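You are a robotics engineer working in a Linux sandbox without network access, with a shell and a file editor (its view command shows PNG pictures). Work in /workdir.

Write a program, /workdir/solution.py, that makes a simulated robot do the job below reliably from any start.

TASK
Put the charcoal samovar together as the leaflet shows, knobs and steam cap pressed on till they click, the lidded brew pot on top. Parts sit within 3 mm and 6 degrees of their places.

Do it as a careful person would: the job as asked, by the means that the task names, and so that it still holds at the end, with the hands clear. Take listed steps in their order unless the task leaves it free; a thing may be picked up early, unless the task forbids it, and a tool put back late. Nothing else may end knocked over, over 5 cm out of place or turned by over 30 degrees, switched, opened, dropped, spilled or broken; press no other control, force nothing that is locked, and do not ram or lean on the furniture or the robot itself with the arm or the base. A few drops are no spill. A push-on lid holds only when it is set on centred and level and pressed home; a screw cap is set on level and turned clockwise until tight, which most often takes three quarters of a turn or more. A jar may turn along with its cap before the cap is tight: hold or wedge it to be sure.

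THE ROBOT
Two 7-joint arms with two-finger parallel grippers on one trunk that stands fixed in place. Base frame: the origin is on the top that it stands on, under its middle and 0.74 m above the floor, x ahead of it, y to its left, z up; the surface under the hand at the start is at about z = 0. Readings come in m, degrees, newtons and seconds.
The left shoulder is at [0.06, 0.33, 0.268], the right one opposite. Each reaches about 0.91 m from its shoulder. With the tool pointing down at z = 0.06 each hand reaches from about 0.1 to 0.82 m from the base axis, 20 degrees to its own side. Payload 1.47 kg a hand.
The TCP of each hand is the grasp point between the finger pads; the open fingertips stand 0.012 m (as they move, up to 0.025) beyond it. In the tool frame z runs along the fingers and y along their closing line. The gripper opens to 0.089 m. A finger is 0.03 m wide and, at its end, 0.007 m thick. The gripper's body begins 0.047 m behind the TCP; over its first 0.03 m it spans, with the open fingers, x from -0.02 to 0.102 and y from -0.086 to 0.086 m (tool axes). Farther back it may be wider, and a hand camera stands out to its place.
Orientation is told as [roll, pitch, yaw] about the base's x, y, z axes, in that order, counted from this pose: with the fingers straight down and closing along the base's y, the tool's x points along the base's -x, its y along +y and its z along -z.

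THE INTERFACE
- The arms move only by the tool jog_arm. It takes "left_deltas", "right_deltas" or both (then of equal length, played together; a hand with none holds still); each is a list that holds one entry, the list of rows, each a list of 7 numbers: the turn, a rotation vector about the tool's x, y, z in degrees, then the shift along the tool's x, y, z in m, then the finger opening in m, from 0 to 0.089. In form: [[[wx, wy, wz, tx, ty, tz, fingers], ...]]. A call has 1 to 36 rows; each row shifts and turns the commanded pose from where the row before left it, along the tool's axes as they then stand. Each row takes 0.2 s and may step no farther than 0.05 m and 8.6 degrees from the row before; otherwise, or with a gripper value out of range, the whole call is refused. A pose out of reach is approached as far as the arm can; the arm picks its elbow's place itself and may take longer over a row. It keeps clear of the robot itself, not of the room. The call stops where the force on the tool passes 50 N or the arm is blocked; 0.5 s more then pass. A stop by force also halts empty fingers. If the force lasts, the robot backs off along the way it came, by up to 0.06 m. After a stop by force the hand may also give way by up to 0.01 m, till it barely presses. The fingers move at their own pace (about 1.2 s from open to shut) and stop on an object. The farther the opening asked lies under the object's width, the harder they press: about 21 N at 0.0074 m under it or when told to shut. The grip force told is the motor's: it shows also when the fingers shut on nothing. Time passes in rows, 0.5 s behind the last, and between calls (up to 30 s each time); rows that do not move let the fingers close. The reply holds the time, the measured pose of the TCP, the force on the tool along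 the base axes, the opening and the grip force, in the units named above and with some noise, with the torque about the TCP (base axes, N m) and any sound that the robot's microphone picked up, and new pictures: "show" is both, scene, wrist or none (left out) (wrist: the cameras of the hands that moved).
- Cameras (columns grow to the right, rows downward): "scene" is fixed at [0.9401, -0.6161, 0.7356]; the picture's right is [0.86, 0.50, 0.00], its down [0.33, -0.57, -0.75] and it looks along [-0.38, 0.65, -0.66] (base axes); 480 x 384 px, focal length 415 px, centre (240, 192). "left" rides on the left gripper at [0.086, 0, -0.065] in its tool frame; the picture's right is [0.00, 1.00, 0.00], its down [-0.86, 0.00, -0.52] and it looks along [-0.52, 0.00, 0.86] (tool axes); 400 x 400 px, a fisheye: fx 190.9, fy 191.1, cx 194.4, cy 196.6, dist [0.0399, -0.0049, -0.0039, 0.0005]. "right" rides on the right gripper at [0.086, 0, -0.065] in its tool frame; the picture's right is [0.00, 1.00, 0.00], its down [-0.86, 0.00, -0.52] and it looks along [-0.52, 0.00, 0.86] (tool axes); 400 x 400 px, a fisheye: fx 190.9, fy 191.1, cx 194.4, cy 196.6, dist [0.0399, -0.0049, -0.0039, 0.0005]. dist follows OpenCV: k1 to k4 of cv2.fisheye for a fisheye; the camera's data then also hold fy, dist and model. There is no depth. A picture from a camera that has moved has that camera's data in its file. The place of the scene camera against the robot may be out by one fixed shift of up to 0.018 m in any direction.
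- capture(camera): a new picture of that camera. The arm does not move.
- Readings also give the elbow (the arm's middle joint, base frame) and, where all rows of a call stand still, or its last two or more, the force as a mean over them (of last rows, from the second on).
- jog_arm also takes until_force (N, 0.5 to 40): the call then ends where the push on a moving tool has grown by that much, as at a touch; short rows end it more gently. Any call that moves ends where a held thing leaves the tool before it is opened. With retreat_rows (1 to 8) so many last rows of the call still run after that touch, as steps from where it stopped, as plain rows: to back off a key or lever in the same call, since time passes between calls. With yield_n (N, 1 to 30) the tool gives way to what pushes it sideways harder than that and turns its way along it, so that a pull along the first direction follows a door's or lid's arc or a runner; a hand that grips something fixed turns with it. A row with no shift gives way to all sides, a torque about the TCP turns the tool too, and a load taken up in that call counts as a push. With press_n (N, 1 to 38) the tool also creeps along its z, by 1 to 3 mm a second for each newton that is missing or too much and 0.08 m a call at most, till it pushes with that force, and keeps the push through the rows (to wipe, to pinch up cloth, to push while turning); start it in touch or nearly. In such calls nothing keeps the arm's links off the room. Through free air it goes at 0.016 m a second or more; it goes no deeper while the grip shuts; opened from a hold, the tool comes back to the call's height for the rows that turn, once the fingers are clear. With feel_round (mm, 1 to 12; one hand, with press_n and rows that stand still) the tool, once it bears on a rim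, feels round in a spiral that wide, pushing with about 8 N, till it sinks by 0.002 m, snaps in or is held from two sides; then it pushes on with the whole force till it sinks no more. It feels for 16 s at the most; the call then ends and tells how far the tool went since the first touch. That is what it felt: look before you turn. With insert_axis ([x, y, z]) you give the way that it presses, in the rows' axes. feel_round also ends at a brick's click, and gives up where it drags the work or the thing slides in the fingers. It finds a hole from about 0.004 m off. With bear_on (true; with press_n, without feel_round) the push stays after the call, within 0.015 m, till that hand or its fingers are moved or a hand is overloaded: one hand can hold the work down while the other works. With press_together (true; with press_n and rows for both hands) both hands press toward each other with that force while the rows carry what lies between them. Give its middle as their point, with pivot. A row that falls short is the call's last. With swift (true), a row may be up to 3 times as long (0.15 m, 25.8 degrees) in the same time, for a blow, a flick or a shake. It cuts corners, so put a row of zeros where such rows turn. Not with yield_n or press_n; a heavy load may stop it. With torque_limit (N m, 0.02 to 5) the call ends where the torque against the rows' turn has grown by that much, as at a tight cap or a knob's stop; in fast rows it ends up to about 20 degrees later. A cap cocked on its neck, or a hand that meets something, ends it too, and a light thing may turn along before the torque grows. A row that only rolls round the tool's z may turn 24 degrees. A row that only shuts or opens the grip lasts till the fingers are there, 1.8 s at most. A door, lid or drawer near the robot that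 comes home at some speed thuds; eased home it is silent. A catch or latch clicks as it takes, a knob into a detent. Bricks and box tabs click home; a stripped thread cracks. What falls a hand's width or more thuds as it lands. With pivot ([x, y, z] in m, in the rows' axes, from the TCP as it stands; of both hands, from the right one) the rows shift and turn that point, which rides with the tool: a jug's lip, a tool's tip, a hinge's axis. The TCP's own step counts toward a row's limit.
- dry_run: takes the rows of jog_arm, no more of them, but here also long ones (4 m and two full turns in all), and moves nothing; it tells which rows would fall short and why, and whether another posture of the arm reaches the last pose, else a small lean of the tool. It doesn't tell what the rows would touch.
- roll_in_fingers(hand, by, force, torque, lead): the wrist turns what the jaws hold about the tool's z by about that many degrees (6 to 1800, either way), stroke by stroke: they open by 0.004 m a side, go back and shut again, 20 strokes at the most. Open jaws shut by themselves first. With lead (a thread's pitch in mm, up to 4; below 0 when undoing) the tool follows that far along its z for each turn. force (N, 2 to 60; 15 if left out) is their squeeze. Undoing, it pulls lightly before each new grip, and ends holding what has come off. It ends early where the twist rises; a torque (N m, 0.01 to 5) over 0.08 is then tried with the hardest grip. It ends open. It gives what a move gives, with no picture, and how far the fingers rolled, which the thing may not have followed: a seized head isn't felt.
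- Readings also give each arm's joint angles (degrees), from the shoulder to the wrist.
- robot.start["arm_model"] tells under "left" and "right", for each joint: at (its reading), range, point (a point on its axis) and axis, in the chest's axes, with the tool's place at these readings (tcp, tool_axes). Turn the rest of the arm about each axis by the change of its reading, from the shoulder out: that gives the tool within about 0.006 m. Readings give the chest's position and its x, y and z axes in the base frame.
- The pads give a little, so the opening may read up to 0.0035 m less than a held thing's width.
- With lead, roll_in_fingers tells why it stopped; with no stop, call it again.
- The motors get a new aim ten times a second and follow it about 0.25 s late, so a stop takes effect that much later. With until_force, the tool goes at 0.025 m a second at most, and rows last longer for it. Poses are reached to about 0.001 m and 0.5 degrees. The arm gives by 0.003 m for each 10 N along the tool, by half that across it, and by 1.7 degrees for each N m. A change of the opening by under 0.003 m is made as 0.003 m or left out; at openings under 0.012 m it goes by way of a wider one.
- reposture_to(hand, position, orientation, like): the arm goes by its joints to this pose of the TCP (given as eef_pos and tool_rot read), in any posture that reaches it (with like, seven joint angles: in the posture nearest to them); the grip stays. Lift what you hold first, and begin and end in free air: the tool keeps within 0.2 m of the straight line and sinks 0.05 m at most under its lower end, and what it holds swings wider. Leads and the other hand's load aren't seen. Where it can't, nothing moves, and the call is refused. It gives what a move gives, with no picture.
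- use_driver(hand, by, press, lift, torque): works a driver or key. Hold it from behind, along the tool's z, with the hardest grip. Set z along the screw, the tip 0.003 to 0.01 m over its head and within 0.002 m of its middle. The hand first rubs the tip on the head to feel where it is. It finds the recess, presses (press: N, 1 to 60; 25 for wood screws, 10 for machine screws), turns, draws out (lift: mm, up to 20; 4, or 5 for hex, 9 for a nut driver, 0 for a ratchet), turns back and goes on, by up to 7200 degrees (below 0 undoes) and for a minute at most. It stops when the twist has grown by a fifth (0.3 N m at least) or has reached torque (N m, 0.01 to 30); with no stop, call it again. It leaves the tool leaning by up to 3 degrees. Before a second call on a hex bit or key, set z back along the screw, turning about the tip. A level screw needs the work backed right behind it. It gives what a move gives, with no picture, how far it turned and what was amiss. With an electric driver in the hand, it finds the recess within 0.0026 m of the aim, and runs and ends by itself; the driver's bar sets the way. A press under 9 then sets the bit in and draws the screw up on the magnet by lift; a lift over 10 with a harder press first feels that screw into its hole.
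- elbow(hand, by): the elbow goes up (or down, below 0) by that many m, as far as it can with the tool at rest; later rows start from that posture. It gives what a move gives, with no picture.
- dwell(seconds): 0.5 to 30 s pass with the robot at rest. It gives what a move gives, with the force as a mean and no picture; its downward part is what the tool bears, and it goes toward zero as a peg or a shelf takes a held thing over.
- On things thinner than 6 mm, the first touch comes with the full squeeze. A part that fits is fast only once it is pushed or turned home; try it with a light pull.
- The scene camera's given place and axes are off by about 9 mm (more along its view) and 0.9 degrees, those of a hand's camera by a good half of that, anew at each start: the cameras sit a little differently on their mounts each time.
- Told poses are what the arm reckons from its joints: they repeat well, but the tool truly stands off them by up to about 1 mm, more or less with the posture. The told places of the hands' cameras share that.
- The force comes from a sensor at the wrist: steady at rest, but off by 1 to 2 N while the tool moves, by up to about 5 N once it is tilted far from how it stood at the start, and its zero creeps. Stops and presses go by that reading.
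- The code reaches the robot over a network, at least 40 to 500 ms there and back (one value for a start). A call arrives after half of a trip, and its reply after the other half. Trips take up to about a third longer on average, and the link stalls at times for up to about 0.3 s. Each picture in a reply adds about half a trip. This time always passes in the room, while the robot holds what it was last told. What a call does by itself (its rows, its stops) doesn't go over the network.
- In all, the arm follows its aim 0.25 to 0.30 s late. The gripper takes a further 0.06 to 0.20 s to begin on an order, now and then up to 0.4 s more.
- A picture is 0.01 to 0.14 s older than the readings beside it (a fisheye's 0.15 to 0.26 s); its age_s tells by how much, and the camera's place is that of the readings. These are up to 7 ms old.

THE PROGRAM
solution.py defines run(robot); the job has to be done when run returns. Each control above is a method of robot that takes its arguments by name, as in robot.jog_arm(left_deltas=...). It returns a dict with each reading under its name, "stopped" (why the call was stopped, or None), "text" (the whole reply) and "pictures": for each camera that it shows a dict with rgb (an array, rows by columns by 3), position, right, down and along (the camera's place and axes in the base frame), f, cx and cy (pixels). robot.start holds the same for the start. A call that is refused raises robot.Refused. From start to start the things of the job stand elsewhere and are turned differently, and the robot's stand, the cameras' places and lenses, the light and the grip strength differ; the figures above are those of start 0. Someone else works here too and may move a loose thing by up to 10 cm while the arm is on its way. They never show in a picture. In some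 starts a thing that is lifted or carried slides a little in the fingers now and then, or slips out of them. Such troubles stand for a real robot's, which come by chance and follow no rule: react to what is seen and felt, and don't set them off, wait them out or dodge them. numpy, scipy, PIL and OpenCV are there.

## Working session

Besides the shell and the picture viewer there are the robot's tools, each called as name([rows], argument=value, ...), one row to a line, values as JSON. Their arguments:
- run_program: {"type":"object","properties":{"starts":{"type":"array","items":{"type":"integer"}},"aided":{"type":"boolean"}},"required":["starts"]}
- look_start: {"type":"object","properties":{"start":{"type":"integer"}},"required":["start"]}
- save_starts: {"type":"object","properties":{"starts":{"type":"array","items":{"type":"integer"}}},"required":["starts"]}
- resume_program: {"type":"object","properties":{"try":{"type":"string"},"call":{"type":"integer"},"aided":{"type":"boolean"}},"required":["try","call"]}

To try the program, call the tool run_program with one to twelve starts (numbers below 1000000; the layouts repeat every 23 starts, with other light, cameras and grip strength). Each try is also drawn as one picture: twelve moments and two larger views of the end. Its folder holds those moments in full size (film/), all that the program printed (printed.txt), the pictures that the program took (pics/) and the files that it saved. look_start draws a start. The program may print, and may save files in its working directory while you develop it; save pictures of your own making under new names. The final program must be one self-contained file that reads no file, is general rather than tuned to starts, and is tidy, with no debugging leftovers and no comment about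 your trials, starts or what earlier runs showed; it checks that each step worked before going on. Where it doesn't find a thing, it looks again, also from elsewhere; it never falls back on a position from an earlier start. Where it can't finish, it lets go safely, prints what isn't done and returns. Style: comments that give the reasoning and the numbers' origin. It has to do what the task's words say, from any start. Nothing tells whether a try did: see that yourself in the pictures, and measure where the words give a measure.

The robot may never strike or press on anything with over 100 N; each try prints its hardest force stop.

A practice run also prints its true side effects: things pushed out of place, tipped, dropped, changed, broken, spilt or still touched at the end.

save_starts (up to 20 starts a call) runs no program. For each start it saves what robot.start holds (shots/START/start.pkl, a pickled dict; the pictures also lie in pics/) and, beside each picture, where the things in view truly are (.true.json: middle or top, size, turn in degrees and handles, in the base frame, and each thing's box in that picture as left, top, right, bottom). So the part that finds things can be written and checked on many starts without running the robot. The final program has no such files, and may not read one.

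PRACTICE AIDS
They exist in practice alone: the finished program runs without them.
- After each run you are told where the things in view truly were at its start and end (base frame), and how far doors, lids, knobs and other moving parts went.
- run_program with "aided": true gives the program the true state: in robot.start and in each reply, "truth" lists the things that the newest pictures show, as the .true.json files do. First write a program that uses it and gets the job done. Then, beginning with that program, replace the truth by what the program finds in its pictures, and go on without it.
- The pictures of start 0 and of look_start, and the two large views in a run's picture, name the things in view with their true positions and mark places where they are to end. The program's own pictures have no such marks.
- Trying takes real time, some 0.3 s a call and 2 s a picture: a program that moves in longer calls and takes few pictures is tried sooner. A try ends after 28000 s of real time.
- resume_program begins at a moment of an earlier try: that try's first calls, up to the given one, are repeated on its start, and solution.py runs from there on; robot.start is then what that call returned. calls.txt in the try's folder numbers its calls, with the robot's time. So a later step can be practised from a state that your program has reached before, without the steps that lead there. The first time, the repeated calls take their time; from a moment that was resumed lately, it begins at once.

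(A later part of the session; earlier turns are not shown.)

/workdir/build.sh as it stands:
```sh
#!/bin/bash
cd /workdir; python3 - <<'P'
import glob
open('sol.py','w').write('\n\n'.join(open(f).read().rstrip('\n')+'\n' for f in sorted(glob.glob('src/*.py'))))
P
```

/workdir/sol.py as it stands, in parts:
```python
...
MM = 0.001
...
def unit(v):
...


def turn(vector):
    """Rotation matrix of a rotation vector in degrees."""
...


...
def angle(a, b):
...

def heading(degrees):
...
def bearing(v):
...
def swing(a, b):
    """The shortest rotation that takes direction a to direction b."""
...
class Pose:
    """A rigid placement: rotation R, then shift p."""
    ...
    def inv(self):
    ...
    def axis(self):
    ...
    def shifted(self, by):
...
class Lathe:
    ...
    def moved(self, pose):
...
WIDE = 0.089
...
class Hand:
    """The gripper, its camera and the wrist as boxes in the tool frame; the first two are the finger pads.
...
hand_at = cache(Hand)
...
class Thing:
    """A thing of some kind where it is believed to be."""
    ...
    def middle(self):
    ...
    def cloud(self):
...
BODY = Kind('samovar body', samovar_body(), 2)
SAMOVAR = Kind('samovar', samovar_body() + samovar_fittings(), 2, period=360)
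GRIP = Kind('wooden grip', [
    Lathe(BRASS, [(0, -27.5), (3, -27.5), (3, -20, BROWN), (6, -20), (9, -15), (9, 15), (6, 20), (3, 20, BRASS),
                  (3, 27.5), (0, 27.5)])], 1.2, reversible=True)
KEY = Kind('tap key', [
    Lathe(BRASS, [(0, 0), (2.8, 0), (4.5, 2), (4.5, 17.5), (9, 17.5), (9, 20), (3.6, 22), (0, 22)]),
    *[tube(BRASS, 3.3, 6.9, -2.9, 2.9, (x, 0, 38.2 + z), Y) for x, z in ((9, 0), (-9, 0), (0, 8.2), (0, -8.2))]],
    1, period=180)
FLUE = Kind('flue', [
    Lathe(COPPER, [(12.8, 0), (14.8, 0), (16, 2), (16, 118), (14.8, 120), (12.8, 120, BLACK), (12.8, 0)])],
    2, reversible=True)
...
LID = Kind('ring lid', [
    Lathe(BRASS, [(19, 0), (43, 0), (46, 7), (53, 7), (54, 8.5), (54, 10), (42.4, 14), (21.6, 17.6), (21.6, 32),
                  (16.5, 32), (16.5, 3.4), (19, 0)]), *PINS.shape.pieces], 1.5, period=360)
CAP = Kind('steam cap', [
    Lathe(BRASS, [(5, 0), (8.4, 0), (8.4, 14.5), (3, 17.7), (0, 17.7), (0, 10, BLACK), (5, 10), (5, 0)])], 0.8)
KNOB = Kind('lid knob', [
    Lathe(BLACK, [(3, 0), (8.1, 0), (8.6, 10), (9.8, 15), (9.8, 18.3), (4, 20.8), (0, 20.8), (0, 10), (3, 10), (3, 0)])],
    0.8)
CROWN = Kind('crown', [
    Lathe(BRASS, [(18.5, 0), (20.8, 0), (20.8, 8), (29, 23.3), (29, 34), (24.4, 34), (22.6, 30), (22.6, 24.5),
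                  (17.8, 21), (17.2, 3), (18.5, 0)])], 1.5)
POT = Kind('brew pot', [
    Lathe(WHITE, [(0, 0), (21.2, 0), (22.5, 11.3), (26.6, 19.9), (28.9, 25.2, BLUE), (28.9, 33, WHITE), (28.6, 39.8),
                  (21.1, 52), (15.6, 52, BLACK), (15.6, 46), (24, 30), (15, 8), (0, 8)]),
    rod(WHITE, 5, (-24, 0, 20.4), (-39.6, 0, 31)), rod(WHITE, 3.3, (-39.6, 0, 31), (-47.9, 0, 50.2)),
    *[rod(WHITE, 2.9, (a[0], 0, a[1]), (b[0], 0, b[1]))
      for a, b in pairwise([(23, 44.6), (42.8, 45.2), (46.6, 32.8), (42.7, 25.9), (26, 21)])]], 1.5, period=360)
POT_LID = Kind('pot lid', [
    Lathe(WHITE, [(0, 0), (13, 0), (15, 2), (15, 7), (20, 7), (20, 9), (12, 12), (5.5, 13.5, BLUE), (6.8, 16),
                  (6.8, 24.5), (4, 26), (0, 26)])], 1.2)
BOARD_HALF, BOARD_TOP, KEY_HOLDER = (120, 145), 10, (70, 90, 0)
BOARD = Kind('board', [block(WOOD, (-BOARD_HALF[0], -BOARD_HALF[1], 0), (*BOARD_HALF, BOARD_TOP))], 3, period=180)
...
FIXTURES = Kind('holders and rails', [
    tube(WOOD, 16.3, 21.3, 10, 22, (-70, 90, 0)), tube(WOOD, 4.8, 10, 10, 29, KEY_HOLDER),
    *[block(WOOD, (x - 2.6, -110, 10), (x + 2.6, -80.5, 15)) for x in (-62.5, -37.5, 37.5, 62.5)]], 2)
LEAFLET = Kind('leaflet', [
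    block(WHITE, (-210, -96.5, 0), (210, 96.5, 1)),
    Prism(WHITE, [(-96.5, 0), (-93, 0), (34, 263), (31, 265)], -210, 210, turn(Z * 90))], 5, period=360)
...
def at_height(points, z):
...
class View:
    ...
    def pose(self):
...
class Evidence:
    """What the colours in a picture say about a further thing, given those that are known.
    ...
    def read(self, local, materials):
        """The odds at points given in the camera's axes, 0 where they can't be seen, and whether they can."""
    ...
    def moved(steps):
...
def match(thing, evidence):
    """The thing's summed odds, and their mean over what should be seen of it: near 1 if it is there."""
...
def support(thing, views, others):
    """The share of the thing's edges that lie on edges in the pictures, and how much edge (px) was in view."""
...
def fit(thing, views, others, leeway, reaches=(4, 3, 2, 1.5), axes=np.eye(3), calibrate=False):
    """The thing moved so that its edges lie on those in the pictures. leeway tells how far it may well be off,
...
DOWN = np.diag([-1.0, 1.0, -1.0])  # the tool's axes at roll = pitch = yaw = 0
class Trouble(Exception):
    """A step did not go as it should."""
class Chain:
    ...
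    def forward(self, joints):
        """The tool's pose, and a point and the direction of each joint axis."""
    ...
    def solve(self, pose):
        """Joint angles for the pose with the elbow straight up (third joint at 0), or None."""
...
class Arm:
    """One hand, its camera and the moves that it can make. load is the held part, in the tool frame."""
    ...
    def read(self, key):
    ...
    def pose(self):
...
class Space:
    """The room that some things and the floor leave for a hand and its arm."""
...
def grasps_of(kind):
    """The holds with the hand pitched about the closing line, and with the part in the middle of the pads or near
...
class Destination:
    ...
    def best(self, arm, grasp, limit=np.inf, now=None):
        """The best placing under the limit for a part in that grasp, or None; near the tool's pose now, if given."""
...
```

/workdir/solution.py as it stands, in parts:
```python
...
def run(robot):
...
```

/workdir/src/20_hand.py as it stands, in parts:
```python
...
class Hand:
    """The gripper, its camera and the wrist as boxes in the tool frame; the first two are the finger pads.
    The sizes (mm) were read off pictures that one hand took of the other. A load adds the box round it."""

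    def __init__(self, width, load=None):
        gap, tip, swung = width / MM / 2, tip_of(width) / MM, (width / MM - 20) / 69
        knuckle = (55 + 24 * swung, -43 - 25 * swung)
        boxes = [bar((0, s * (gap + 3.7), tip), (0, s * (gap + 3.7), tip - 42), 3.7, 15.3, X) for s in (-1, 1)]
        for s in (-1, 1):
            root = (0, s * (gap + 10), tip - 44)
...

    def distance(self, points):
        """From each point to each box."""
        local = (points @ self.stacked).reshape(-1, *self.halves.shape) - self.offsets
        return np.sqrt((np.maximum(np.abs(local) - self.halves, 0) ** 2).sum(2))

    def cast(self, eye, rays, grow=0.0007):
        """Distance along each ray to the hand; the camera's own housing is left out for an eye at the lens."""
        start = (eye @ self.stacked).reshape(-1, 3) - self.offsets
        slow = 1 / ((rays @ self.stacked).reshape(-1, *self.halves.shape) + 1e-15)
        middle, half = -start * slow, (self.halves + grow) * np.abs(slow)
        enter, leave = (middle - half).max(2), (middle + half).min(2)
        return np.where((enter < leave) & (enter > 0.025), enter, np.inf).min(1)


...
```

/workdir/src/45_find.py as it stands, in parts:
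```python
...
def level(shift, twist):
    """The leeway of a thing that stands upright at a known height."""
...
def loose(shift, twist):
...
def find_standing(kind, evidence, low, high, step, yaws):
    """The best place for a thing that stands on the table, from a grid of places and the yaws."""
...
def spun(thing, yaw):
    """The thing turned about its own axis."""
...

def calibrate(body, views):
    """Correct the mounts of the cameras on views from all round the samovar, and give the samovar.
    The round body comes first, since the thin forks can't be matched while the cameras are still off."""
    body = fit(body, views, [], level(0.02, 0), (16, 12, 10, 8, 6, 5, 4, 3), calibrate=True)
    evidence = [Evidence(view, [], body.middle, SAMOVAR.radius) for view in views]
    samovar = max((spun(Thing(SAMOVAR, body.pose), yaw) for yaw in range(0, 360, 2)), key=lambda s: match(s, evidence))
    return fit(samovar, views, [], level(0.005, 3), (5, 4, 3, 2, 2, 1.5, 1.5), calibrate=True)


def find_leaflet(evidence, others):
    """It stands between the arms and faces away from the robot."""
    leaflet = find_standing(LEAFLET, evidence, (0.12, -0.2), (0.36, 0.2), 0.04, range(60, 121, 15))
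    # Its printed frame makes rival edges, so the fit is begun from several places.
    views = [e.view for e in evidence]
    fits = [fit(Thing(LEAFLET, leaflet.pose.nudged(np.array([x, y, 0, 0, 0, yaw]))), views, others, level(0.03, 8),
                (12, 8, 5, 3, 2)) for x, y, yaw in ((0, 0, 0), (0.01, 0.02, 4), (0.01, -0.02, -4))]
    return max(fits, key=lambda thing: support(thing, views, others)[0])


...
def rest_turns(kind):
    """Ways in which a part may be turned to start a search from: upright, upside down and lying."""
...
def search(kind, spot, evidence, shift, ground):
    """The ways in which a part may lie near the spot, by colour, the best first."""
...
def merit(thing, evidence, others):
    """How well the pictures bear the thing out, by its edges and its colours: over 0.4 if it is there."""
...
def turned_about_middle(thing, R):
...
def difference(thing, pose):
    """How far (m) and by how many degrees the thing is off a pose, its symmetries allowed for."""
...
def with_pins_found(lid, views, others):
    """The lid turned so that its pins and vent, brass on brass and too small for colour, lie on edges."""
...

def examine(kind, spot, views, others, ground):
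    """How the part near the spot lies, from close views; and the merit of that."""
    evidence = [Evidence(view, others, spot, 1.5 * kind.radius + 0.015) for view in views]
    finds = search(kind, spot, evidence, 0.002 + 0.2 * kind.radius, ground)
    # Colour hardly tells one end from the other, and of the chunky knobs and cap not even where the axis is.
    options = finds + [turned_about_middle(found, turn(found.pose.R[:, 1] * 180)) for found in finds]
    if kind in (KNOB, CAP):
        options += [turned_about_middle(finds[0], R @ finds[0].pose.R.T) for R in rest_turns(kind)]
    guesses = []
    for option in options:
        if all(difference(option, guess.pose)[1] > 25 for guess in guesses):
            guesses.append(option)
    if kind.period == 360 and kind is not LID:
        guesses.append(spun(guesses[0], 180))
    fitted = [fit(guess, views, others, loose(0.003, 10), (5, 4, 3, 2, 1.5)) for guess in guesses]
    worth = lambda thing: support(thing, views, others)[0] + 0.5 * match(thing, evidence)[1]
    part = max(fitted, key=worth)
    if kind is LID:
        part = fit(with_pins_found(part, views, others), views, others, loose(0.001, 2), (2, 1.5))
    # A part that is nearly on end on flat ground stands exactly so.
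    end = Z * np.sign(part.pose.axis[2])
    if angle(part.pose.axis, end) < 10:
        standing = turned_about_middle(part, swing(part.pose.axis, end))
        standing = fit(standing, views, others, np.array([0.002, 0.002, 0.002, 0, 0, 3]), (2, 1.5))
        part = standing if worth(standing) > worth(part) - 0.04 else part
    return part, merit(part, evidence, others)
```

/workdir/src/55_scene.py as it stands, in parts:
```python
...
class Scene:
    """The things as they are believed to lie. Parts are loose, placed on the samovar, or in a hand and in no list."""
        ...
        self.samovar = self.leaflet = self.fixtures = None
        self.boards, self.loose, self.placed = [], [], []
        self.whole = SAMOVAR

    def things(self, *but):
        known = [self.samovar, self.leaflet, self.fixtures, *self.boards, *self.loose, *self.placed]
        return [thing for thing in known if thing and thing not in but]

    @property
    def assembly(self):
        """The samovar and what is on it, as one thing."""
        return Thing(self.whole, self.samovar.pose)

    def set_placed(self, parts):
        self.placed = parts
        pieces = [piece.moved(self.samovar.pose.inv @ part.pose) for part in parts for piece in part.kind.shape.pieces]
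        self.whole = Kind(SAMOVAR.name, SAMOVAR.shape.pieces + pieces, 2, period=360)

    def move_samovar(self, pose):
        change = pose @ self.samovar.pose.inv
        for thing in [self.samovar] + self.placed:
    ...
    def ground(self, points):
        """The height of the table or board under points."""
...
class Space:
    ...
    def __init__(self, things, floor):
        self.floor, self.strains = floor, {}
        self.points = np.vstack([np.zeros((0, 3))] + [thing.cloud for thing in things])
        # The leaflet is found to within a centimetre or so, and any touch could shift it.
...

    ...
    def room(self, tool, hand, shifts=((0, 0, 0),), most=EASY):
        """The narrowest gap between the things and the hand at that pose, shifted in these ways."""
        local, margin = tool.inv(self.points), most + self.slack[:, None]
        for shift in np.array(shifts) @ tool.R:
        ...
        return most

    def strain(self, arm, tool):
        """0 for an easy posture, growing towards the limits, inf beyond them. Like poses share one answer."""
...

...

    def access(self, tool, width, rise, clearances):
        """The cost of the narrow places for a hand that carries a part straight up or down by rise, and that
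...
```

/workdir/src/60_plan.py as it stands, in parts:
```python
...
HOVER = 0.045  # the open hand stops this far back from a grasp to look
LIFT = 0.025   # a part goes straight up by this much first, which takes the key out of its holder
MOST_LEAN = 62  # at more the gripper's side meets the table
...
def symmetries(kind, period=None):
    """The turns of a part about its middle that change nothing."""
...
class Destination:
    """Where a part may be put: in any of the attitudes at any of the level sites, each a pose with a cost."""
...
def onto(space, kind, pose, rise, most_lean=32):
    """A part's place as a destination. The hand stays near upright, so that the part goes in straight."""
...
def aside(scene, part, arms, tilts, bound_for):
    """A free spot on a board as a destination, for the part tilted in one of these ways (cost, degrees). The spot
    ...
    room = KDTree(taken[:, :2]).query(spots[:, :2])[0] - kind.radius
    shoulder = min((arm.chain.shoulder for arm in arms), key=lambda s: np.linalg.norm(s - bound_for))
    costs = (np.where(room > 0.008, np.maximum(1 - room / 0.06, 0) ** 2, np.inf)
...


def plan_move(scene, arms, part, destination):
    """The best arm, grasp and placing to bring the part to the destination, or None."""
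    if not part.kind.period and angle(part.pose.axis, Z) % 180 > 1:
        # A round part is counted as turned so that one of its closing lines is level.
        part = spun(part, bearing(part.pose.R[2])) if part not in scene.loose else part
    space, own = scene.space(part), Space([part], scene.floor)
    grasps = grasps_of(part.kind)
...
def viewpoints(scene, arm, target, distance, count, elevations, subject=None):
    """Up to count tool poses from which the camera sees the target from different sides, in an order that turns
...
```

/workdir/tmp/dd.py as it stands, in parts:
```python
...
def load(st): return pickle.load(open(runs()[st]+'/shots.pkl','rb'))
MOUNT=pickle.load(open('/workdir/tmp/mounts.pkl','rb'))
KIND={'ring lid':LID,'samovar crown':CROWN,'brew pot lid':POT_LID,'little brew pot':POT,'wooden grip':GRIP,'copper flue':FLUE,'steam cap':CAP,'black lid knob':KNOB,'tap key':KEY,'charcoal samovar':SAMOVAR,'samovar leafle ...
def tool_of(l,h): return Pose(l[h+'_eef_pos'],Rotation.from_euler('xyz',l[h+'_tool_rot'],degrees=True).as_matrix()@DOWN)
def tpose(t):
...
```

```bash
cd /workdir; python3 - <<'P'
def sub(f,a,b):
    s=open(f).read(); assert a in s,(f,a); open(f,'w').write(s.replace(a,b,1))
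sub('src/60_plan.py','''    if not part.kind.period and angle(part.pose.axis, Z) % 180 > 1:
        # A round part is counted as turned so that one of its closing lines is level.
        part = spun(part, bearing(part.pose.R[2])) if part not in scene.loose else part
''','')
f='src/55_scene.py'
s=open(f).read(); a=s.index('    def strain(self'); b=s.index('    def access(')
s=s[:a]+'''    def link_room(self, chain, joints):
        """The narrowest gap between the things and the arm's links, which are 55 mm in radius."""
        room = 1
        for a, b in pairwise(chain.forward(joints)[1][[0, 2, 3, 4, 6]]):
            off = self.points[self.tall] - a
            off -= np.clip(off @ (b - a) / ((b - a) @ (b - a)), 0, 1)[:, None] * (b - a)
            room = (np.linalg.norm(off, axis=1) - self.slack[self.tall] - 0.055).min(initial=room)
        return room

    def strain(self, arm, tool):
        """0 for an easy posture, growing towards the limits, inf beyond them. The limits keep off the stretched
        elbow, the straight wrist (where the arm flips), the ends of the joints' ranges and the things. A hand that
        leans sideways needs some of the last joint's range to rise. Like poses share one answer."""
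        key = arm.name, *np.round(tool.p / 0.01), *np.round(tool.R.ravel() / 0.03)
        if key not in self.strains:
            q = arm.chain.solve(tool)
            margins = np.array([-1] if q is None else [
                q[3] - 30, 172 - q[3], q[5] - 14, 150 - q[5], 110 - abs(q[4]), 168 - abs(q[6]) - abs(q[4]) / 2,
                self.link_room(arm.chain, q) / MM])
            self.strains[key] = np.inf if margins.min() < 0 else (np.maximum(1 - margins / 25, 0) ** 2).sum()
        return self.strains[key]

'''+s[b:]
s=s.replace('''    def set_placed(''','''    @property
    def top(self):
        return self.whole.high[2]

    def set_placed(''')
open(f,'w').write(s)

f='src/45_find.py'
s=open(f).read(); a=s.index('def calibrate('); b=s.index('def find_leaflet(')
s=s[:a]+'''def find_samovar(kind, views, others, near, calibrate=False):
    """The samovar, as far as it is built, within a good 10 cm of a place. With calibrate, the mounts of the cameras
    are corrected on it. The round body comes first, since the thin forks can't be matched till all else is right."""
    evidence = [Evidence(view, others) for view in views]
    body = find_standing(BODY if calibrate else kind, evidence, near[:2] - 0.12, near[:2] + 0.13, 0.02, [0])
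    body = fit(Thing(BODY, body.pose), views, others, level(0.02, 0), (16, 12, 10, 8, 6, 5, 4, 3), calibrate=calibrate)
    evidence = [Evidence(view, others, body.middle, kind.radius) for view in views]
    samovar = max((spun(Thing(kind, body.pose), yaw) for yaw in range(0, 360, 2)), key=lambda s: match(s, evidence))
    return fit(samovar, views, others, level(0.005, 3), (5, 4, 3, 2, 2, 1.5, 1.5), calibrate=calibrate)


'''+s[b:]
a=s.index('def examine(')
s=s[:a]+'''def let_down(part, ground):
    """A part that is nearly on end stands exactly so, and one that is nearly on the ground rests on it."""
    end = Z * np.sign(part.pose.axis[2])
    if angle(part.pose.axis, end) < 10:
        part = turned_about_middle(part, swing(part.pose.axis, end))
    gap = (part.cloud[:, 2] - ground(part.cloud)).min()
    return Thing(part.kind, part.pose.shifted(-Z * gap * (abs(gap) < 0.0025)))


def examine(guess, views, others, ground):
    """How a part lies that is thought to be near the guess, from close views; and the merit of that."""
    kind, aloft = guess.kind, guess.cloud[:, 2].min() > 0.05
    evidence = [Evidence(view, others, guess.middle, 1.5 * kind.radius + 0.015) for view in views]
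    finds = search(kind, guess.middle, evidence, 0.002 + 0.2 * kind.radius, None if aloft else ground)
    # Colour hardly tells one end from the other, and of the chunky knobs and cap not even where the axis is.
    options = finds + [turned_about_middle(found, turn(found.pose.R[:, 1] * 180)) for found in finds]
    if kind in (KNOB, CAP):
        options += [turned_about_middle(finds[0], R @ finds[0].pose.R.T) for R in rest_turns(kind)]
    guesses = []
    for option in options:
        if all(difference(option, other.pose)[1] > 25 for other in guesses):
            guesses.append(option)
    if kind is POT:
        guesses.append(spun(guesses[0], 180))

    def worth(thing):
        return support(thing, views, others)[0] + 0.5 * match(thing, evidence)[1]

    part = max((fit(start, views, others, loose(0.003, 10), (5, 4, 3, 2, 1.5)) for start in guesses + [guess]), key=worth)
    if kind is LID:
        part = fit(with_pins_found(part, views, others), views, others, loose(0.001, 2), (2, 1.5))
    resting = fit(let_down(part, ground), views, others, level(0.002, 3), (2, 1.5))
    part = resting if worth(resting) > worth(part) - 0.04 else part
    # A round part is counted as turned so that its y axis is level, which gives it a level closing line.
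    return part if kind.period else spun(part, bearing(part.pose.R[2])), merit(part, evidence, others)
'''
open(f,'w').write(s)
P
cat >> src/60_plan.py <<'E'


def plan_route(scene, arm, goal, opening):
    """The lowest way to the goal: straight up to a first pose, by the joints to a second (given with its joint
    angles), straight down. It passes over the samovar and over the 10 cm round it to where it may be moved."""
    chain, space = arm.chain, scene.space()
    hands = Hand(arm.width, arm.load), Hand(arm.width if arm.load else opening, arm.load)

    def raised(pose, hand, height):
        """Where the arm can't reach so high, or something overhangs, the pose is drawn back as well."""
        low, needed = chain.solve(pose), space.room(pose, hand, most=0.002)
        inward, back = unit(at_height(chain.shoulder - pose.p, 0)), -at_height(pose.axis, 0)
        for aside_by in (0 * Z, 0.03 * inward, 0.06 * back, 0.06 * inward, 0.12 * back, 0.1 * inward):
            shift = Z * max(height - pose.p[2], 0) + aside_by
            q = chain.solve(pose.shifted(shift))
            if (q is not None and q[3] > 22 and q[5] > 8 and abs(q[6]) < 172 and (low is None or abs(q[6] - low[6]) < 90)
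                    and space.room(pose, hand, np.linspace(0, 1, 10)[1:, None] * shift, 0.002) >= needed - 0.001):
                return pose.shifted(shift), q
        return None

    def clear(q):
        tool, hand = chain.forward(q)[0], hands[1]
        corners = tool(hand.corners)
        if scene.samovar:
            near = np.linalg.norm((corners - scene.samovar.pose.p)[:, :2], axis=1) < 0.2
            if (corners[near, 2] < scene.top + 0.015).any():
                return False
        return space.height(tool, hand) > 0.015 and space.room(tool, hand, most=0.02) == 0.02 and space.link_room(chain, q) > 0

    for height in np.arange(min(arm.pose.p[2], goal.p[2]), 0.45, 0.025):
        up, down = raised(arm.pose, hands[0], height), raised(goal, hands[1], height)
        if up and down and all(map(clear, np.linspace(up[1], down[1], int(abs(down[1] - up[1])[:6].max() / 2
                                                                          + abs(down[1] - up[1])[6] / 15) + 2))):
            return up[0], *down
    raise Trouble(f'the {arm.name} arm finds no free way')
E
cat > src/70_job.py <<'E'
# ---------------------------------------------------------------- the job

# The leaflet's steps in their order. Each part has its place on a base (mm, in the base's frame), is free of the
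# others when entry mm above it, and finds its way in from about play mm off.
Step = namedtuple('Step', 'kind base place entry play')
STEPS = [Step(kind, base, Pose(np.array(at) * MM, turn(X * 90 * (kind is GRIP))), entry * MM, play * MM)
         for kind, base, at, entry, play in [
             (GRIP, SAMOVAR, (88, 0, 125.6), 13, 2), (GRIP, SAMOVAR, (-88, 0, 125.6), 13, 2),
             (KEY, SAMOVAR, (0, -88, 72.5), 18, 2.5), (FLUE, SAMOVAR, (0, 0, 66.4), 15, 3), (LID, SAMOVAR, (0, 0, 143), 43, 3),
             (CAP, LID, (0, 40, 13.5), 8, 1.5), (KNOB, LID, (40, 0, 14), 7.5, 1.5), (KNOB, LID, (-40, 0, 14), 7.5, 1.5),
             (CROWN, LID, (0, 0, 32), 11, 2.5), (POT, CROWN, (0, 0, 24), 10, 2.5), (POT_LID, POT, (0, 0, 45), 7, 2)]]
SEARCH_ORDER = LID, FLUE, POT, CROWN, POT_LID, KEY, GRIP, KNOB, CAP  # large and plain ones first


def seat_of(scene, step):
    base = next(thing for thing in [scene.samovar] + scene.placed if thing.kind is step.base)
    return base.pose @ step.place


def seat_destination(scene, step, part):
    """The part comes in from above all that is built."""
    seat = seat_of(scene, step)
    return onto(scene.space(part), step.kind, seat, scene.top + 0.02 - Thing(step.kind, seat).cloud[:, 2].min())


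def holder_destination(scene, key):
    place = scene.fixtures.pose @ Pose(np.array(KEY_HOLDER) * MM + Z * (BOARD_TOP + 0.5) * MM)
    attitudes = [(0, spin) for spin in symmetries(KEY, 15)]
    return Destination(scene.space(key), attitudes, [(0, place)], MOST_LEAN, 0.04)


def rest_destinations(scene, arms, part, bound_for):
    """Where a part can be put to be taken anew, the more useful first: the right way up, else on its side.
    A squat part may be let go somewhat tilted, by 0.4 of the angle at which it would topple."""
    kind = part.kind
    if kind is KEY:  # it can't stand by itself
        yield holder_destination(scene, part)
    elif kind is not GRIP:
        foot = kind.cloud[kind.cloud[:, 2] < 0.2 * MM, 0].max()
        yield aside(scene, part, arms, [(0, 0), (0.5, 0.4 * bearing((kind.middle[2], foot)))], bound_for)
    if abs(part.pose.axis[2]) < 0.7 or part.pose.axis[2] < 0 and not kind.reversible:
        yield aside(scene, part, arms, [(0, 85)] + [(0.5, 120)] * (kind in (KNOB, CAP)), bound_for)
E
./build.sh
cat > tmp/pt.py <<'E'
"""offline planner test"""
from dd import *
import time,json,types
class FakeLink:
    def __init__(s,st): s.reading=pickle.load(open(f'shots/{st}/start.pkl','rb'))
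def setpose(arm,pose,w=None):
    r=arm.link.reading; r[arm.name+'_eef_pos']=pose.p; r[arm.name+'_tool_rot']=Rotation.from_matrix(pose.R@DOWN).as_euler('xyz',degrees=True)
    q=arm.chain.solve(pose); r[arm.name+'_joint angles']=q
    if w is not None: r[arm.name+'_grip_width']=w
def drop(t,sc):
    t.pose=t.pose.shifted(-Z*(t.cloud[:,2]-sc.ground(t.cloud)).min()); 
    if not t.kind.period: t.pose=spun(t,bearing(t.pose.R[2])).pose
F=pickle.load(open('tmp/found.pkl','rb')); 
def scene_of(st,rng):
    T={}
    for c in ['scene','left','right']:
        for t in json.load(open(f'shots/{st}/pics/000_{c}.true.json'))['things']: T.setdefault(t['name'],{})[tuple(t['centre'])]=t
    T={n:list(v.values()) for n,v in T.items()}; sc=Scene(); sc.samovar=Thing(SAMOVAR,tpose(T['charcoal samovar'][0])); sc.leaflet=Thing(LEAFLET,tpose(T['samovar leaflet'][0]))
    y=sc.samovar.pose.p[1]
    pb=tpose(T['polishing board'][0]) if 'polishing board' in T else Pose([.54,y-.28,0],turn(Z*90))
    db=tpose(T['drying board'][0]) if 'drying board' in T else Pose([.54,pb.p[1]+.55,0],turn(Z*90))
    sc.boards=[Thing(BOARD,pb),Thing(BOARD,db)]; sc.fixtures=Thing(FIXTURES,pb)
    for n,L in T.items():
        k=KIND[n]
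        if k in(SAMOVAR,LEAFLET,BOARD): continue
        for u in L:
            t=Thing(k,tpose(u))
            if u['tilt']>3 and k is not GRIP:
                R=turn(heading(rng.uniform(0,360))*u['tilt'])@t.pose.R; t.pose=Pose(u['centre']-R@k.middle,R); drop(t,sc)
            elif k is GRIP: drop(t,sc)
            sc.loose.append(t)
    return sc
def lean(R): return angle(R[:,2],-Z)
def play(st,seed=0,mod=None,verbose=True):
    rng=np.random.default_rng(seed*100+st); sc=scene_of(st,rng); link=FakeLink(st); arms=[Arm(link,n) for n in('left','right')]; out=[]; ok=True
    if mod: mod(sc,rng)
    def route(arm,goal,op):
        try: plan_route(sc,arm,goal,op)
        except Trouble: out.append('NOROUTE')
        setpose(arm,goal,op)
    for step in STEPS:
        part=min((p for p in sc.loose if p.kind is step.kind),key=lambda p:np.linalg.norm(p.middle-seat_of(sc,step).p)); t0=time.time()
        for k in range(4):
            arm=min(arms,key=lambda a:np.linalg.norm(a.chain.shoulder-part.middle)); V=viewpoints(sc,arm,part.middle,.13+part.kind.radius,3,(58,45,72),part)
            if len(V)<3: out.append(f'V{len(V)}')
            for v in V: route(arm,v,WIDE)
            dest=seat_destination(sc,step,part); plan=plan_move(sc,arms,part,dest); direct=plan is not None; how=''
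            if not direct:
                for j,dest in enumerate(rest_destinations(sc,arms,part,seat_of(sc,step).p)):
                    if plan:=plan_move(sc,arms,part,dest): how=f'R{j}>'; break
            if plan is None: out.append(f'{part.kind.name} STUCK t{angle(part.pose.axis,Z):.0f}'); ok=False; break
            pick=part.pose@plan.grasp.pose; put=plan.placing.pose@plan.grasp.pose; arm=plan.arm
            out.append(f"{how}{part.kind.name[-4:]}:{arm.name[0]}{plan.cost:.1f}/{lean(pick.R):.0f}/{lean(put.R):.0f}"+(f"/t{angle(plan.placing.pose.axis,Z):.0f}" if how else ''))
            route(arm,pick.shifted(-HOVER*pick.axis),plan.opening); sc.loose.remove(part); arm.load=Thing(part.kind,plan.grasp.pose.inv); setpose(arm,pick.shifted(Z*LIFT),plan.grasp.width)
            route(arm,put.shifted(Z*dest.rise),plan.grasp.width); arm.load=None; setpose(arm,put.shifted(-HOVER*put.axis),plan.placing.opening)
            part.pose=plan.placing.pose; sc.loose.append(part)
            if direct: break
            tl=angle(part.pose.axis,Z)
            if tl<30 or(tl>150 and part.kind.reversible): part.pose=turned_about_middle(part,swing(part.pose.axis,Z*np.sign(part.pose.axis[2]))).pose
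            elif tl>100: part.pose=turned_about_middle(part,swing(part.pose.axis,unit(at_height(part.pose.axis,0.1)))).pose
            drop(part,sc)
        else: out.append('LOOP'); ok=False
        part.pose=seat_of(sc,step); 
        arm=min(arms,key=lambda a:np.linalg.norm(a.chain.shoulder-part.middle)); V=viewpoints(sc,arm,part.middle,.13+part.kind.radius,2,(45,58,35),part)
        if len(V)<2: out.append(f'W{len(V)}')
        for v in V: route(arm,v,WIDE)
        sc.loose.remove(part); sc.set_placed(sc.placed+[part])
        if time.time()-t0>8: out.append(f'[{time.time()-t0:.0f}s]')
    print(st,'OK' if ok else 'FAIL',sc.samovar.pose.p[:2],' '.join(out),flush=True)
if __name__=='__main__':
    for st in map(int,sys.argv[1:]): play(st)
E
sed -i "s/'polishing board':POLISHING_BOARD,'drying board':DRYING_BOARD/'polishing board':BOARD,'drying board':BOARD/" tmp/dd.py
time ./py tmp/pt.py 11 0
```

```text
11 OK [0.5  0.04] grip:l1.3/10/18 NOROUTE grip:l0.7/0/15  key:l0.5/0/0 flue:r0.2/0/0  lid:r0.1/0/0  cap:r0.4/10/10 knob:l0.8/10/10 knob:r0.7/0/0 rown:l0.2/0/0  pot:l0.0/0/0  lid:l0.0/0/0
0 FAIL [0.48 0.  ] grip:l2.4/10/10 grip:r2.6/30/30  key:r0.5/0/0 flue:r0.2/0/0  lid:l0.1/0/0  cap:r0.4/10/10 knob:r2.6/30/30 [12s] R1>knob:r1.7/1/5/t85 R1>knob:l0.1/5/5/t85 R1>knob:l0.1/5/5/t85 R1>knob:l0.1/5/5/t85 LOOP rown:l0.0/0/0  pot:l0.0/0/0  lid:l0.0/0/0
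real	1m5.601s
user	1m4.280s
sys	0m0.219s
```

```bash
cd /workdir; cat > tmp/d1.py <<'E'
from pt import *
import cProfile,pstats
rng=np.random.default_rng(0); sc=scene_of(0,rng); link=FakeLink(0); arms=[Arm(link,n) for n in('left','right')]
part=[p for p in sc.loose if p.kind is KNOB and p.pose.axis[2]<.5][0]; print(part.pose.p,part.pose.axis)
d=next(rest_destinations(sc,arms,part,sc.samovar.pose.p)); print(len(d.sites),[ (round(c,2),s.p) for c,s in d.sites[::6]])
part.pose=Pose([.5,-.3,.05],turn(X*83)); drop(part,sc); print(part.pose.p,part.pose.R,part.middle)
space,own=sc.space(part),Space([part],sc.floor)
for g in grasps_of(KNOB):
    tool=part.pose@g.pose
    if abs(tool.R[2,1])<.01 and 30<lean(tool.R)<62 and angle(g.pose.axis,-Z)<61:
        h=space.height(tool,hand_at(g.width))
        if h>0: print(round(lean(tool.R)),round(angle(g.pose.axis,-Z)),round(g.cost,2),g.width,round(h*1e3,1),own.room(tool,hand_at(g.width+.0015)),[space.strain(a,tool) for a in arms],d.best(arms[1],g))
E
./py tmp/d1.py
```

```text
[ 0.71 -0.22  0.01] [-0.75  0.64  0.16]
36 [(np.float64(0.42), array([0.58, 0.19, 0.01])), (np.float64(0.72), array([0.58, 0.19, 0.01])), (np.float64(0.87), array([0.58, 0.25, 0.01])), (np.float64(0.87), array([0.44, 0.35, 0.01])), (np.float64(1.15), array([0.52, 0.19, 0.01])), (np.float64(1.17), array([0.55, 0.29, 0.01]))]
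[ 0.5  -0.3   0.02] [[ 0.   -1.    0.  ]
 [ 0.12  0.   -0.99]
 [ 0.99  0.    0.12]] [ 0.5  -0.31  0.02]
43 40 0.53 0.019600000000000003 2.4 0.0007500289864284526 [inf, np.float64(0.0)] Placing(cost=np.float64(1.1967971758782474), pose=<sol.Pose object at 0x7fe03d9a3fb0>, opening=0.0316)
43 40 0.4 0.019600000000000003 0.6 0.0007500289864284526 [inf, np.float64(0.0)] Placing(cost=np.float64(1.468896264065825), pose=<sol.Pose object at 0x7fe03d9a3bf0>, opening=0.0316)
33 50 0.24 0.019600000000000003 0.3 0.0007500289864284526 [inf, np.float64(0.0)] Placing(cost=np.float64(1.700445818739989), pose=<sol.Pose object at 0x7fe03d9a2bd0>, opening=0.0316)
33 50 0.53 0.019600000000000003 2.7 0.0007500289864284526 [inf, np.float64(0.0)] Placing(cost=np.float64(2.073963669700315), pose=<sol.Pose object at 0x7fe03d9a26f0>, opening=0.0316)
33 50 0.4 0.019600000000000003 0.6 0.0007500289864284526 [inf, np.float64(0.0)] Placing(cost=np.float64(2.5861877462436933), pose=<sol.Pose object at 0x7fe03d9a2e10>, opening=0.0316)
33 50 0.24 0.019600000000000003 0.3 0.0007500289864284526 [inf, np.float64(0.4167269069072201)] Placing(cost=np.float64(1.7023403289615426), pose=<sol.Pose object at 0x7fe03d9a2bd0>, opening=0.0316)
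33 50 0.53 0.019600000000000003 2.7 0.0007500289864284526 [inf, np.float64(0.4167269069072201)] Placing(cost=np.float64(2.076156543823985), pose=<sol.Pose object at 0x7fe03d9a2c90>, opening=0.0316)
33 50 0.4 0.019600000000000003 0.6 0.0007500289864284526 [inf, np.float64(0.4167269069072201)] Placing(cost=np.float64(2.588380620367362), pose=<sol.Pose object at 0x7fe03d9a3110>, opening=0.0316)
43 40 0.53 0.019600000000000003 2.4 0.0007500289864284526 [inf, inf] Placing(cost=np.float64(1.1979690600414452), pose=<sol.Pose object at 0x7fe03d9a3d10>, opening=0.0316)
43 40 0.4 0.019600000000000003 0.6 0.0007500289864284526 [inf, inf] Placing(cost=np.float64(1.4685178943501116), pose=<sol.Pose object at 0x7fe03d9a2570>, opening=0.0316)
53 30 0.53 0.019600000000000003 2.4 0.0007500289864284526 [inf, inf] Placing(cost=np.float64(0.9432601253513271), pose=<sol.Pose object at 0x7fe03d9a3a10>, opening=0.0316)
53 30 0.4 0.019600000000000003 0.9 0.0007500289864284526 [inf, inf] Placing(cost=np.float64(1.1410922468891453), pose=<sol.Pose object at 0x7fe03d9a2b70>, opening=0.0316)
43 40 0.9 0.0172 0.9 3.6856396646058054e-06 [inf, np.float64(0.0)] None
33 50 0.9 0.0172 1.2 0.0002545492724802727 [inf, np.float64(0.0)] None
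33 50 0.9 0.0172 1.2 0.0002545492724803217 [inf, np.float64(0.40840247594941675)] None
43 40 0.9 0.0172 0.9 3.6856396646058054e-06 [inf, inf] None
53 30 0.9 0.0172 0.9 0.0 [inf, inf] None
```

```bash
cd /workdir; cat > tmp/d1.py <<'E'
from pt import *
import cProfile,pstats
rng=np.random.default_rng(0); sc=scene_of(0,rng); link=FakeLink(0); arms=[Arm(link,n) for n in('left','right')]
part=[p for p in sc.loose if p.kind is KNOB and p.pose.axis[2]<.5][0]; print(part.pose.p,part.pose.axis)
D=list(rest_destinations(sc,arms,part,sc.samovar.pose.p))
pl=plan_move(sc,arms,part,D[1]); part.pose=pl.placing.pose; drop(part,sc); print(part.pose.p,part.pose.R)
d=next(rest_destinations(sc,arms,part,sc.samovar.pose.p))
space,own=sc.space(part),Space([part],sc.floor)
for g in grasps_of(KNOB):
    tool=part.pose@g.pose
    if abs(tool.R[2,1])<.01 and 30<lean(tool.R)<62 and angle(g.pose.axis,-Z)<61:
        h=space.height(tool,hand_at(g.width))
        if h>0: print(round(lean(tool.R)),round(angle(g.pose.axis,-Z)),round(g.cost,2),g.width,round(h*1e3,1),own.room(tool,hand_at(g.width+.0015)),[space.strain(a,tool) for a in arms],space.access(tool,g.width,LIFT,(.02,.011)),arms[0].chain.solve(tool))
cProfile.run('print(plan_move(sc,arms,part,d))','/tmp/prof'); pstats.Stats('/tmp/prof').sort_stats('cumtime').print_stats(8)
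E
./py tmp/d1.py
```

```text
[ 0.71 -0.22  0.01] [-0.75  0.64  0.16]
[0.58 0.2  0.02] [[ 0.02 -0.96 -0.26]
 [ 0.08  0.26 -0.96]
 [ 1.    0.    0.09]]
45 40 0.53 0.019600000000000003 2.2 0.0007500289864284526 [inf, inf] (inf, None) [ 32.38  38.45   0.   101.01 -47.57  66.29 -42.72]
45 40 0.4 0.019600000000000003 0.5 0.0007500289864284526 [inf, inf] (inf, None) [ 32.18  38.58   0.   101.12 -47.77  66.03 -42.62]
35 50 0.53 0.019600000000000003 2.4 0.0007500289864284526 [inf, inf] (inf, None) [ 28.32  33.93   0.   105.36 -41.45  57.55 -48.86]
35 50 0.4 0.019600000000000003 0.4 0.0007500289864284526 [inf, inf] (inf, None) [ 28.14  34.12   0.   105.43 -41.64  57.28 -48.75]
35 50 0.53 0.019600000000000003 2.4 0.0007500289864284526 [inf, inf] (inf, None) [ 28.33  33.96   0.   105.33 -41.45  57.56 131.15]
35 50 0.4 0.019600000000000003 0.4 0.0007500289864284526 [inf, inf] (inf, None) [ 28.16  34.15   0.   105.41 -41.64  57.29 131.26]
45 40 0.53 0.019600000000000003 2.2 0.0007500289864284526 [inf, inf] (inf, None) [ 32.4   38.48   0.   100.98 -47.57  66.3  137.29]
45 40 0.4 0.019600000000000003 0.5 0.0007500289864285636 [inf, inf] (inf, None) [ 32.19  38.61   0.   101.09 -47.76  66.03 137.39]
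55 30 0.53 0.019600000000000003 2.3 0.0007500289864284526 [inf, inf] (inf, None) [ 36.09  44.04   0.    95.97 -52.31  75.38 141.63]
55 30 0.4 0.019600000000000003 0.8 0.0007500289864284526 [inf, inf] (inf, None) [ 35.87  44.1    0.    96.13 -52.5   75.13 141.72]
45 40 0.9 0.0172 1.1 3.6856396643837608e-06 [inf, inf] (inf, None) [ 31.02  38.02   0.   102.04 -48.55  65.24 -42.88]
35 50 0.9 0.0172 1.3 0.00025454927248040143 [inf, inf] (inf, None) [ 26.92  33.63   0.   106.17 -42.3   56.57 -49.26]
35 50 0.9 0.0172 1.3 0.00025454927248045044 [inf, inf] (inf, None) [ 26.93  33.65   0.   106.14 -42.29  56.58 130.75]
45 40 0.9 0.0172 1.1 3.6856396643837608e-06 [inf, inf] (inf, None) [ 31.03  38.05   0.   102.01 -48.54  65.24 137.13]
55 30 0.9 0.0172 1.2 0.0 [inf, inf] (inf, None) [ 34.77  43.49   0.    97.22 -53.33  74.29 141.68]
Plan(cost=np.float64(3.4594397142685107), arm=<sol.Arm object at 0x7ff48b1baa50>, grasp=Grasp(pose=<sol.Pose object at 0x7ff488458230>, width=0.019600000000000003, cost=0.5261111111111111), opening=0.0396, placing=Placing(cost=np.float64(2.467907398789994), pose=<sol.Pose object at 0x7ff48810bd10>, opening=0.0316))
Fri Jan  1 20:39:28 2027    /tmp/prof

         838696 function calls (838694 primitive calls) in 1.982 seconds

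   Ordered by: cumulative time
   List reduced from 155 to 8 due to restriction <8>

   ncalls  tottime  percall  cumtime  percall filename:lineno(function)
        1    0.000    0.000    1.982    1.982 {built-in method builtins.exec}
        1    0.000    0.000    1.982    1.982 <string>:1(<module>)
        1    0.007    0.007    1.982    1.982 /workdir/sol.py:1364(plan_move)
       14    0.014    0.001    1.639    0.117 /workdir/sol.py:1314(best)
     7824    0.050    0.000    1.543    0.000 /workdir/sol.py:1297(visit)
      286    0.365    0.001    0.924    0.003 /workdir/sol.py:1187(room)
      116    0.005    0.000    0.919    0.008 /workdir/sol.py:1218(access)
      420    0.008    0.000    0.573    0.001 /workdir/sol.py:1205(strain)
```

```bash
cd /workdir; python3 - <<'P'
def sub(f,a,b):
    s=open(f).read(); assert a in s,(f,a); open(f,'w').write(s.replace(a,b,1))
f='src/60_plan.py'
s=open(f).read(); a=s.index("    shoulder = min((arm.chain"); b=s.index('def plan_move(')
s=s[:a]+'''    arm = min(arms, key=lambda arm: np.linalg.norm(arm.chain.shoulder - bound_for))
    costs = (np.where(room > 0.008, np.maximum(1 - room / 0.06, 0) ** 2, np.inf)
             + np.linalg.norm((spots - part.middle)[:, :2], axis=1)
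             + np.maximum(np.linalg.norm((spots - arm.chain.shoulder)[:, :2], axis=1) - 0.56, 0) / 0.05)
    space, sites = scene.space(part), []
    # A site is turned so that a hand can lean over it from the side to which the part's top is tilted.
    leaning = Pose(0.035 * Z, turn(X * 45) @ turn(Z * 90) @ DOWN)
    while len(sites) < 48 and costs.min() < np.inf:
        spot, cost = spots[costs.argmin()], costs.min()
        costs[np.linalg.norm(spots - spot, axis=1) < 0.05] = np.inf
        for yaw in (0, 30, 150, 180, 210, 330):
            site = Pose(spot, turn(Z * (bearing(spot - arm.chain.shoulder) + yaw)))
            ease = min(space.strain(arm, tool) + 2 - space.room(tool, hand_at(0.04), most=0.02) / 0.01
                       for tool in (site @ leaning, site @ leaning @ Pose(R=turn(Z * 180))))
            sites.append((cost + min(ease, 1.5), site))
    return Destination(space, attitudes, sites, MOST_LEAN, LIFT)


'''+s[b:]
open(f,'w').write(s)
P
./build.sh; cat > tmp/d1.py <<'E'
from pt import *
import cProfile,pstats
rng=np.random.default_rng(0); sc=scene_of(0,rng); link=FakeLink(0); arms=[Arm(link,n) for n in('left','right')]
for step in STEPS[:2]:
  for part in [p for p in sc.loose if p.kind is GRIP]:
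    d=seat_destination(sc,step,part); pl=plan_move(sc,arms,part,d); sp=sc.space(part)
    t=part.pose@pl.grasp.pose; u=pl.placing.pose@pl.grasp.pose
    print(part.middle,seat_of(sc,step).p,pl.arm.name,pl.cost,pl.grasp.cost,'pick',sp.strain(pl.arm,t),sp.access(t,pl.grasp.width,LIFT,(.02,.011)),'put',sp.strain(pl.arm,u),sp.access(u,pl.grasp.width,d.rise,(.012,.007)),lean(u.R),pl.arm.chain.solve(u),sp.link_room(pl.arm.chain,pl.arm.chain.solve(u)))
cProfile.run('play(0)','/tmp/prof'); pstats.Stats('/tmp/prof').sort_stats('cumtime').print_stats(18)
E
./py tmp/d1.py
```

```text
[ 0.56 -0.26  0.02] [ 0.43 -0.07  0.13] right 2.590712492415874 0.5011111111111111 pick 0.0 (np.float64(0.24726960721084287), 0.038000000000000006) put 0.0 (np.float64(0.7292944106704005), 0.030000000000000002) 30.00000000000003 [ 23.27  14.42   0.   113.59  25.98  71.67  43.66] 0.0818387827547134
[ 0.48 -0.22  0.02] [ 0.43 -0.07  0.13] left 2.392442464357998 0.5011111111111111 pick 0.0 (np.float64(1.0237542850887074), 0.029) put 0.0 (np.float64(0.74390625000001), 0.030000000000000002) 9.999999999999975 [ 47.83  13.93   0.   116.37  -3.96  40.09  17.65] 0.09432914172548706
[ 0.56 -0.26  0.02] [0.52 0.08 0.13] right 2.590712492415884 0.5011111111111111 pick 0.0 (np.float64(0.24726960721084287), 0.038000000000000006) put 0.0 (np.float64(0.7292944106704107), 0.030000000000000002) 30.000000000000018 [ 50.74  30.91   0.    92.23 -35.56  58.73 -76.86] 0.06572108653175576
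[ 0.48 -0.22  0.02] [0.52 0.08 0.13] left 2.392442464357993 0.5011111111111111 pick 0.0 (np.float64(1.0237542850887074), 0.029) put 0.0 (np.float64(0.7439062500000041), 0.030000000000000002) 9.999999999999975 [28.69 22.15  0.   99.95 -0.81 67.87 -3.94] 0.09437460096157108
0 OK [0.48 0.  ] grip:l2.4/10/10 grip:r2.6/30/30  key:r0.5/0/0 flue:r0.2/0/0  lid:l0.1/0/0  cap:r0.4/10/10 knob:r2.6/30/30 [14s] R1>knob:r1.8/1/5/t85 R0>knob:l1.9/25/45/t15 knob:l0.2/0/0 rown:l0.0/0/0  pot:l0.0/0/0  lid:l0.0/0/0
Fri Jan  1 20:40:32 2027    /tmp/prof

         11384392 function calls (11382136 primitive calls) in 39.916 seconds

   Ordered by: cumulative time
   List reduced from 405 to 18 due to restriction <18>

   ncalls  tottime  percall  cumtime  percall filename:lineno(function)
        1    0.000    0.000   39.940   39.940 {built-in method builtins.exec}
        1    0.000    0.000   39.940   39.940 <string>:1(<module>)
        1    0.019    0.019   39.940   39.940 /workdir/tmp/pt.py:34(play)
       16    0.131    0.008   25.033    1.565 /workdir/sol.py:1368(plan_move)
    11675   11.023    0.001   23.225    0.002 /workdir/sol.py:1187(room)
     2280    0.068    0.000   14.360    0.006 /workdir/sol.py:1218(access)
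       87    0.002    0.000   10.932    0.126 /workdir/tmp/pt.py:37(route)
       87    0.012    0.000   10.807    0.124 /workdir/sol.py:1436(plan_route)
   298048   10.433    0.000   10.433    0.000 {method 'reduce' of 'numpy.ufunc' objects}
    31516    0.030    0.000    8.020    0.000 {method 'all' of 'numpy.ndarray' objects}
    10390    0.148    0.000    7.236    0.001 /workdir/sol.py:1205(strain)
      226    0.042    0.000    6.955    0.031 /workdir/sol.py:1314(best)
    17774    0.109    0.000    6.705    0.000 /workdir/sol.py:1297(visit)
      654    0.026    0.000    6.230    0.010 /workdir/sol.py:1442(raised)
     7119    0.670    0.000    5.967    0.001 /workdir/sol.py:1002(solve)
    30957    0.024    0.000    5.051    0.000 {built-in method builtins.sum}
    12186    0.009    0.000    4.559    0.000 /workdir/sol.py:1385(<genexpr>)
```

```bash
cd /workdir; python3 - <<'P'
f='src/55_scene.py'
s=open(f).read(); a=s.index("        local, margin = tool.inv("); b=s.index('    def link_room(')
s=s[:a]+'''        shifts = np.array(shifts) @ tool.R
        local = tool.R.T @ (self.points.T - tool.p[:, None])

        def within(points, slack, low, high):
            outside = np.maximum(low[:, None] - points, points - high[:, None])
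            return np.flatnonzero(np.maximum(np.maximum(*outside[:2]), outside[2]) < most + slack)

        near = within(local, self.slack, hand.low + shifts.min(0), hand.high + shifts.max(0))
        local, slack = local[:, near], self.slack[near]
        for shift in shifts:
            if most > 0:
                near = within(local, slack, hand.low + shift, hand.high + shift)
                most = (hand.distance(local[:, near].T - shift) - slack[near]).min(initial=most)
        return most

'''+s[b:]
s=s.replace("self.points = np.vstack([np.zeros((0, 3))] + [thing.cloud for thing in things])","self.points = np.asfortranarray(np.vstack([np.zeros((0, 3))] + [thing.cloud for thing in things]))")
open(f,'w').write(s)
f='src/20_hand.py'
s=open(f).read(); a=s.index('    def distance('); b=s.index('    def cast(')
s=s[:a]+'''    def distance(self, points):
        """From each point to the nearest box."""
        local = self.stacked.T @ points.T - self.offsets.reshape(-1, 1)
        outside = np.maximum(np.abs(local) - self.halves.reshape(-1, 1), 0) ** 2
        return np.sqrt((outside[::3] + outside[1::3] + outside[2::3]).min(0))

'''+s[b:]
s=s.replace("as boxes in the tool frame; the first two are the finger pads.","as boxes in the tool frame.")
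open(f,'w').write(s)
P
./build.sh; cat > tmp/d1.py <<'E'
from pt import *
import cProfile,pstats
rng=np.random.default_rng(0); sc=scene_of(0,rng); link=FakeLink(0); arms=[Arm(link,n) for n in('left','right')]
step=STEPS[0]; sp=sc.space(); seat=seat_of(sc,step)
for w in (.018,.025,.03):
  for ln in (0,10,20,30):
    tool=sc.samovar.pose@Pose([.088,0,.1256],turn(Y*ln))@Pose([0,0,.018],turn(Z*90)@DOWN); h=hand_at(w)
    L=tool.inv(sp.points); d=h.distance(L); i=d.argmin(); print(w,ln,d[i]*1e3,sc.samovar.pose.inv(sp.points[i])*1e3,L[i]*1e3)
cProfile.run('play(0)','/tmp/prof'); pstats.Stats('/tmp/prof').sort_stats('tottime').print_stats(8)
E
./py tmp/d1.py
```

```text
0.018 0 5.945616176972347 [ 72.6   21.25 118.7 ] [-21.25  15.4   24.9 ]
0.018 10 5.747404191152459 [ 95.2  -20.99 119.33] [20.99 -8.18 22.93]
0.018 20 5.689285041651274 [ 95.2  -20.99 119.33] [20.99 -8.91 21.43]
0.018 30 5.688592851648446 [ 95.2  -20.99 119.33] [20.99 -9.37 19.83]
0.025 0 3.3087118370543873 [ 57.19  -1.   127.3 ] [ 1.   30.81 16.3 ]
0.025 10 5.276142865303536 [ 56.06  -1.51 129.92] [ 1.51 32.2  19.29]
0.025 20 6.5881325010374585 [ 80.1   21.5  133.93] [-21.5   10.27  12.88]
0.025 30 6.377489744186655 [ 80.1   21.5  133.93] [-21.5   11.01  14.74]
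0.03 0 0.8087118370543852 [ 57.19  -1.   127.3 ] [ 1.   30.81 16.3 ]
0.03 10 3.327115821362975 [ 56.06  -1.51 129.92] [ 1.51 32.2  19.29]
0.03 20 6.64545643586263 [ 53.83  -1.33 135.15] [ 1.33 35.37 20.71]
0.03 30 7.375157179090618 [ 80.1   21.5  133.93] [-21.5   11.01  14.74]
0 OK [0.48 0.  ] grip:l2.4/10/10 grip:r2.6/30/30  key:r0.5/0/0 flue:r0.2/0/0  lid:l0.1/0/0  cap:r0.4/10/10 knob:r2.6/30/30 R1>knob:r1.8/1/5/t85 R0>knob:l1.9/25/45/t15 knob:l0.2/0/0 rown:l0.0/0/0  pot:l0.0/0/0  lid:l0.0/0/0
Fri Jan  1 20:41:09 2027    /tmp/prof

         11807678 function calls (11805710 primitive calls) in 20.252 seconds

   Ordered by: internal time
   List reduced from 406 to 8 due to restriction <8>

   ncalls  tottime  percall  cumtime  percall filename:lineno(function)
   420663    2.422    0.000    2.422    0.000 {Rodrigues}
     6551    1.890    0.000    3.820    0.001 /workdir/sol.py:1205(link_room)
    32171    1.653    0.000    3.706    0.000 /workdir/sol.py:993(forward)
    32468    1.464    0.000    1.685    0.000 /workdir/sol.py:1193(within)
   268964    1.172    0.000    1.172    0.000 {method 'reduce' of 'numpy.ufunc' objects}
    11675    1.050    0.000    3.901    0.000 /workdir/sol.py:1188(room)
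    20793    0.955    0.000    1.047    0.000 /workdir/sol.py:303(distance)
   267233    0.687    0.000    0.729    0.000 /workdir/sol.py:61(__call__)
```

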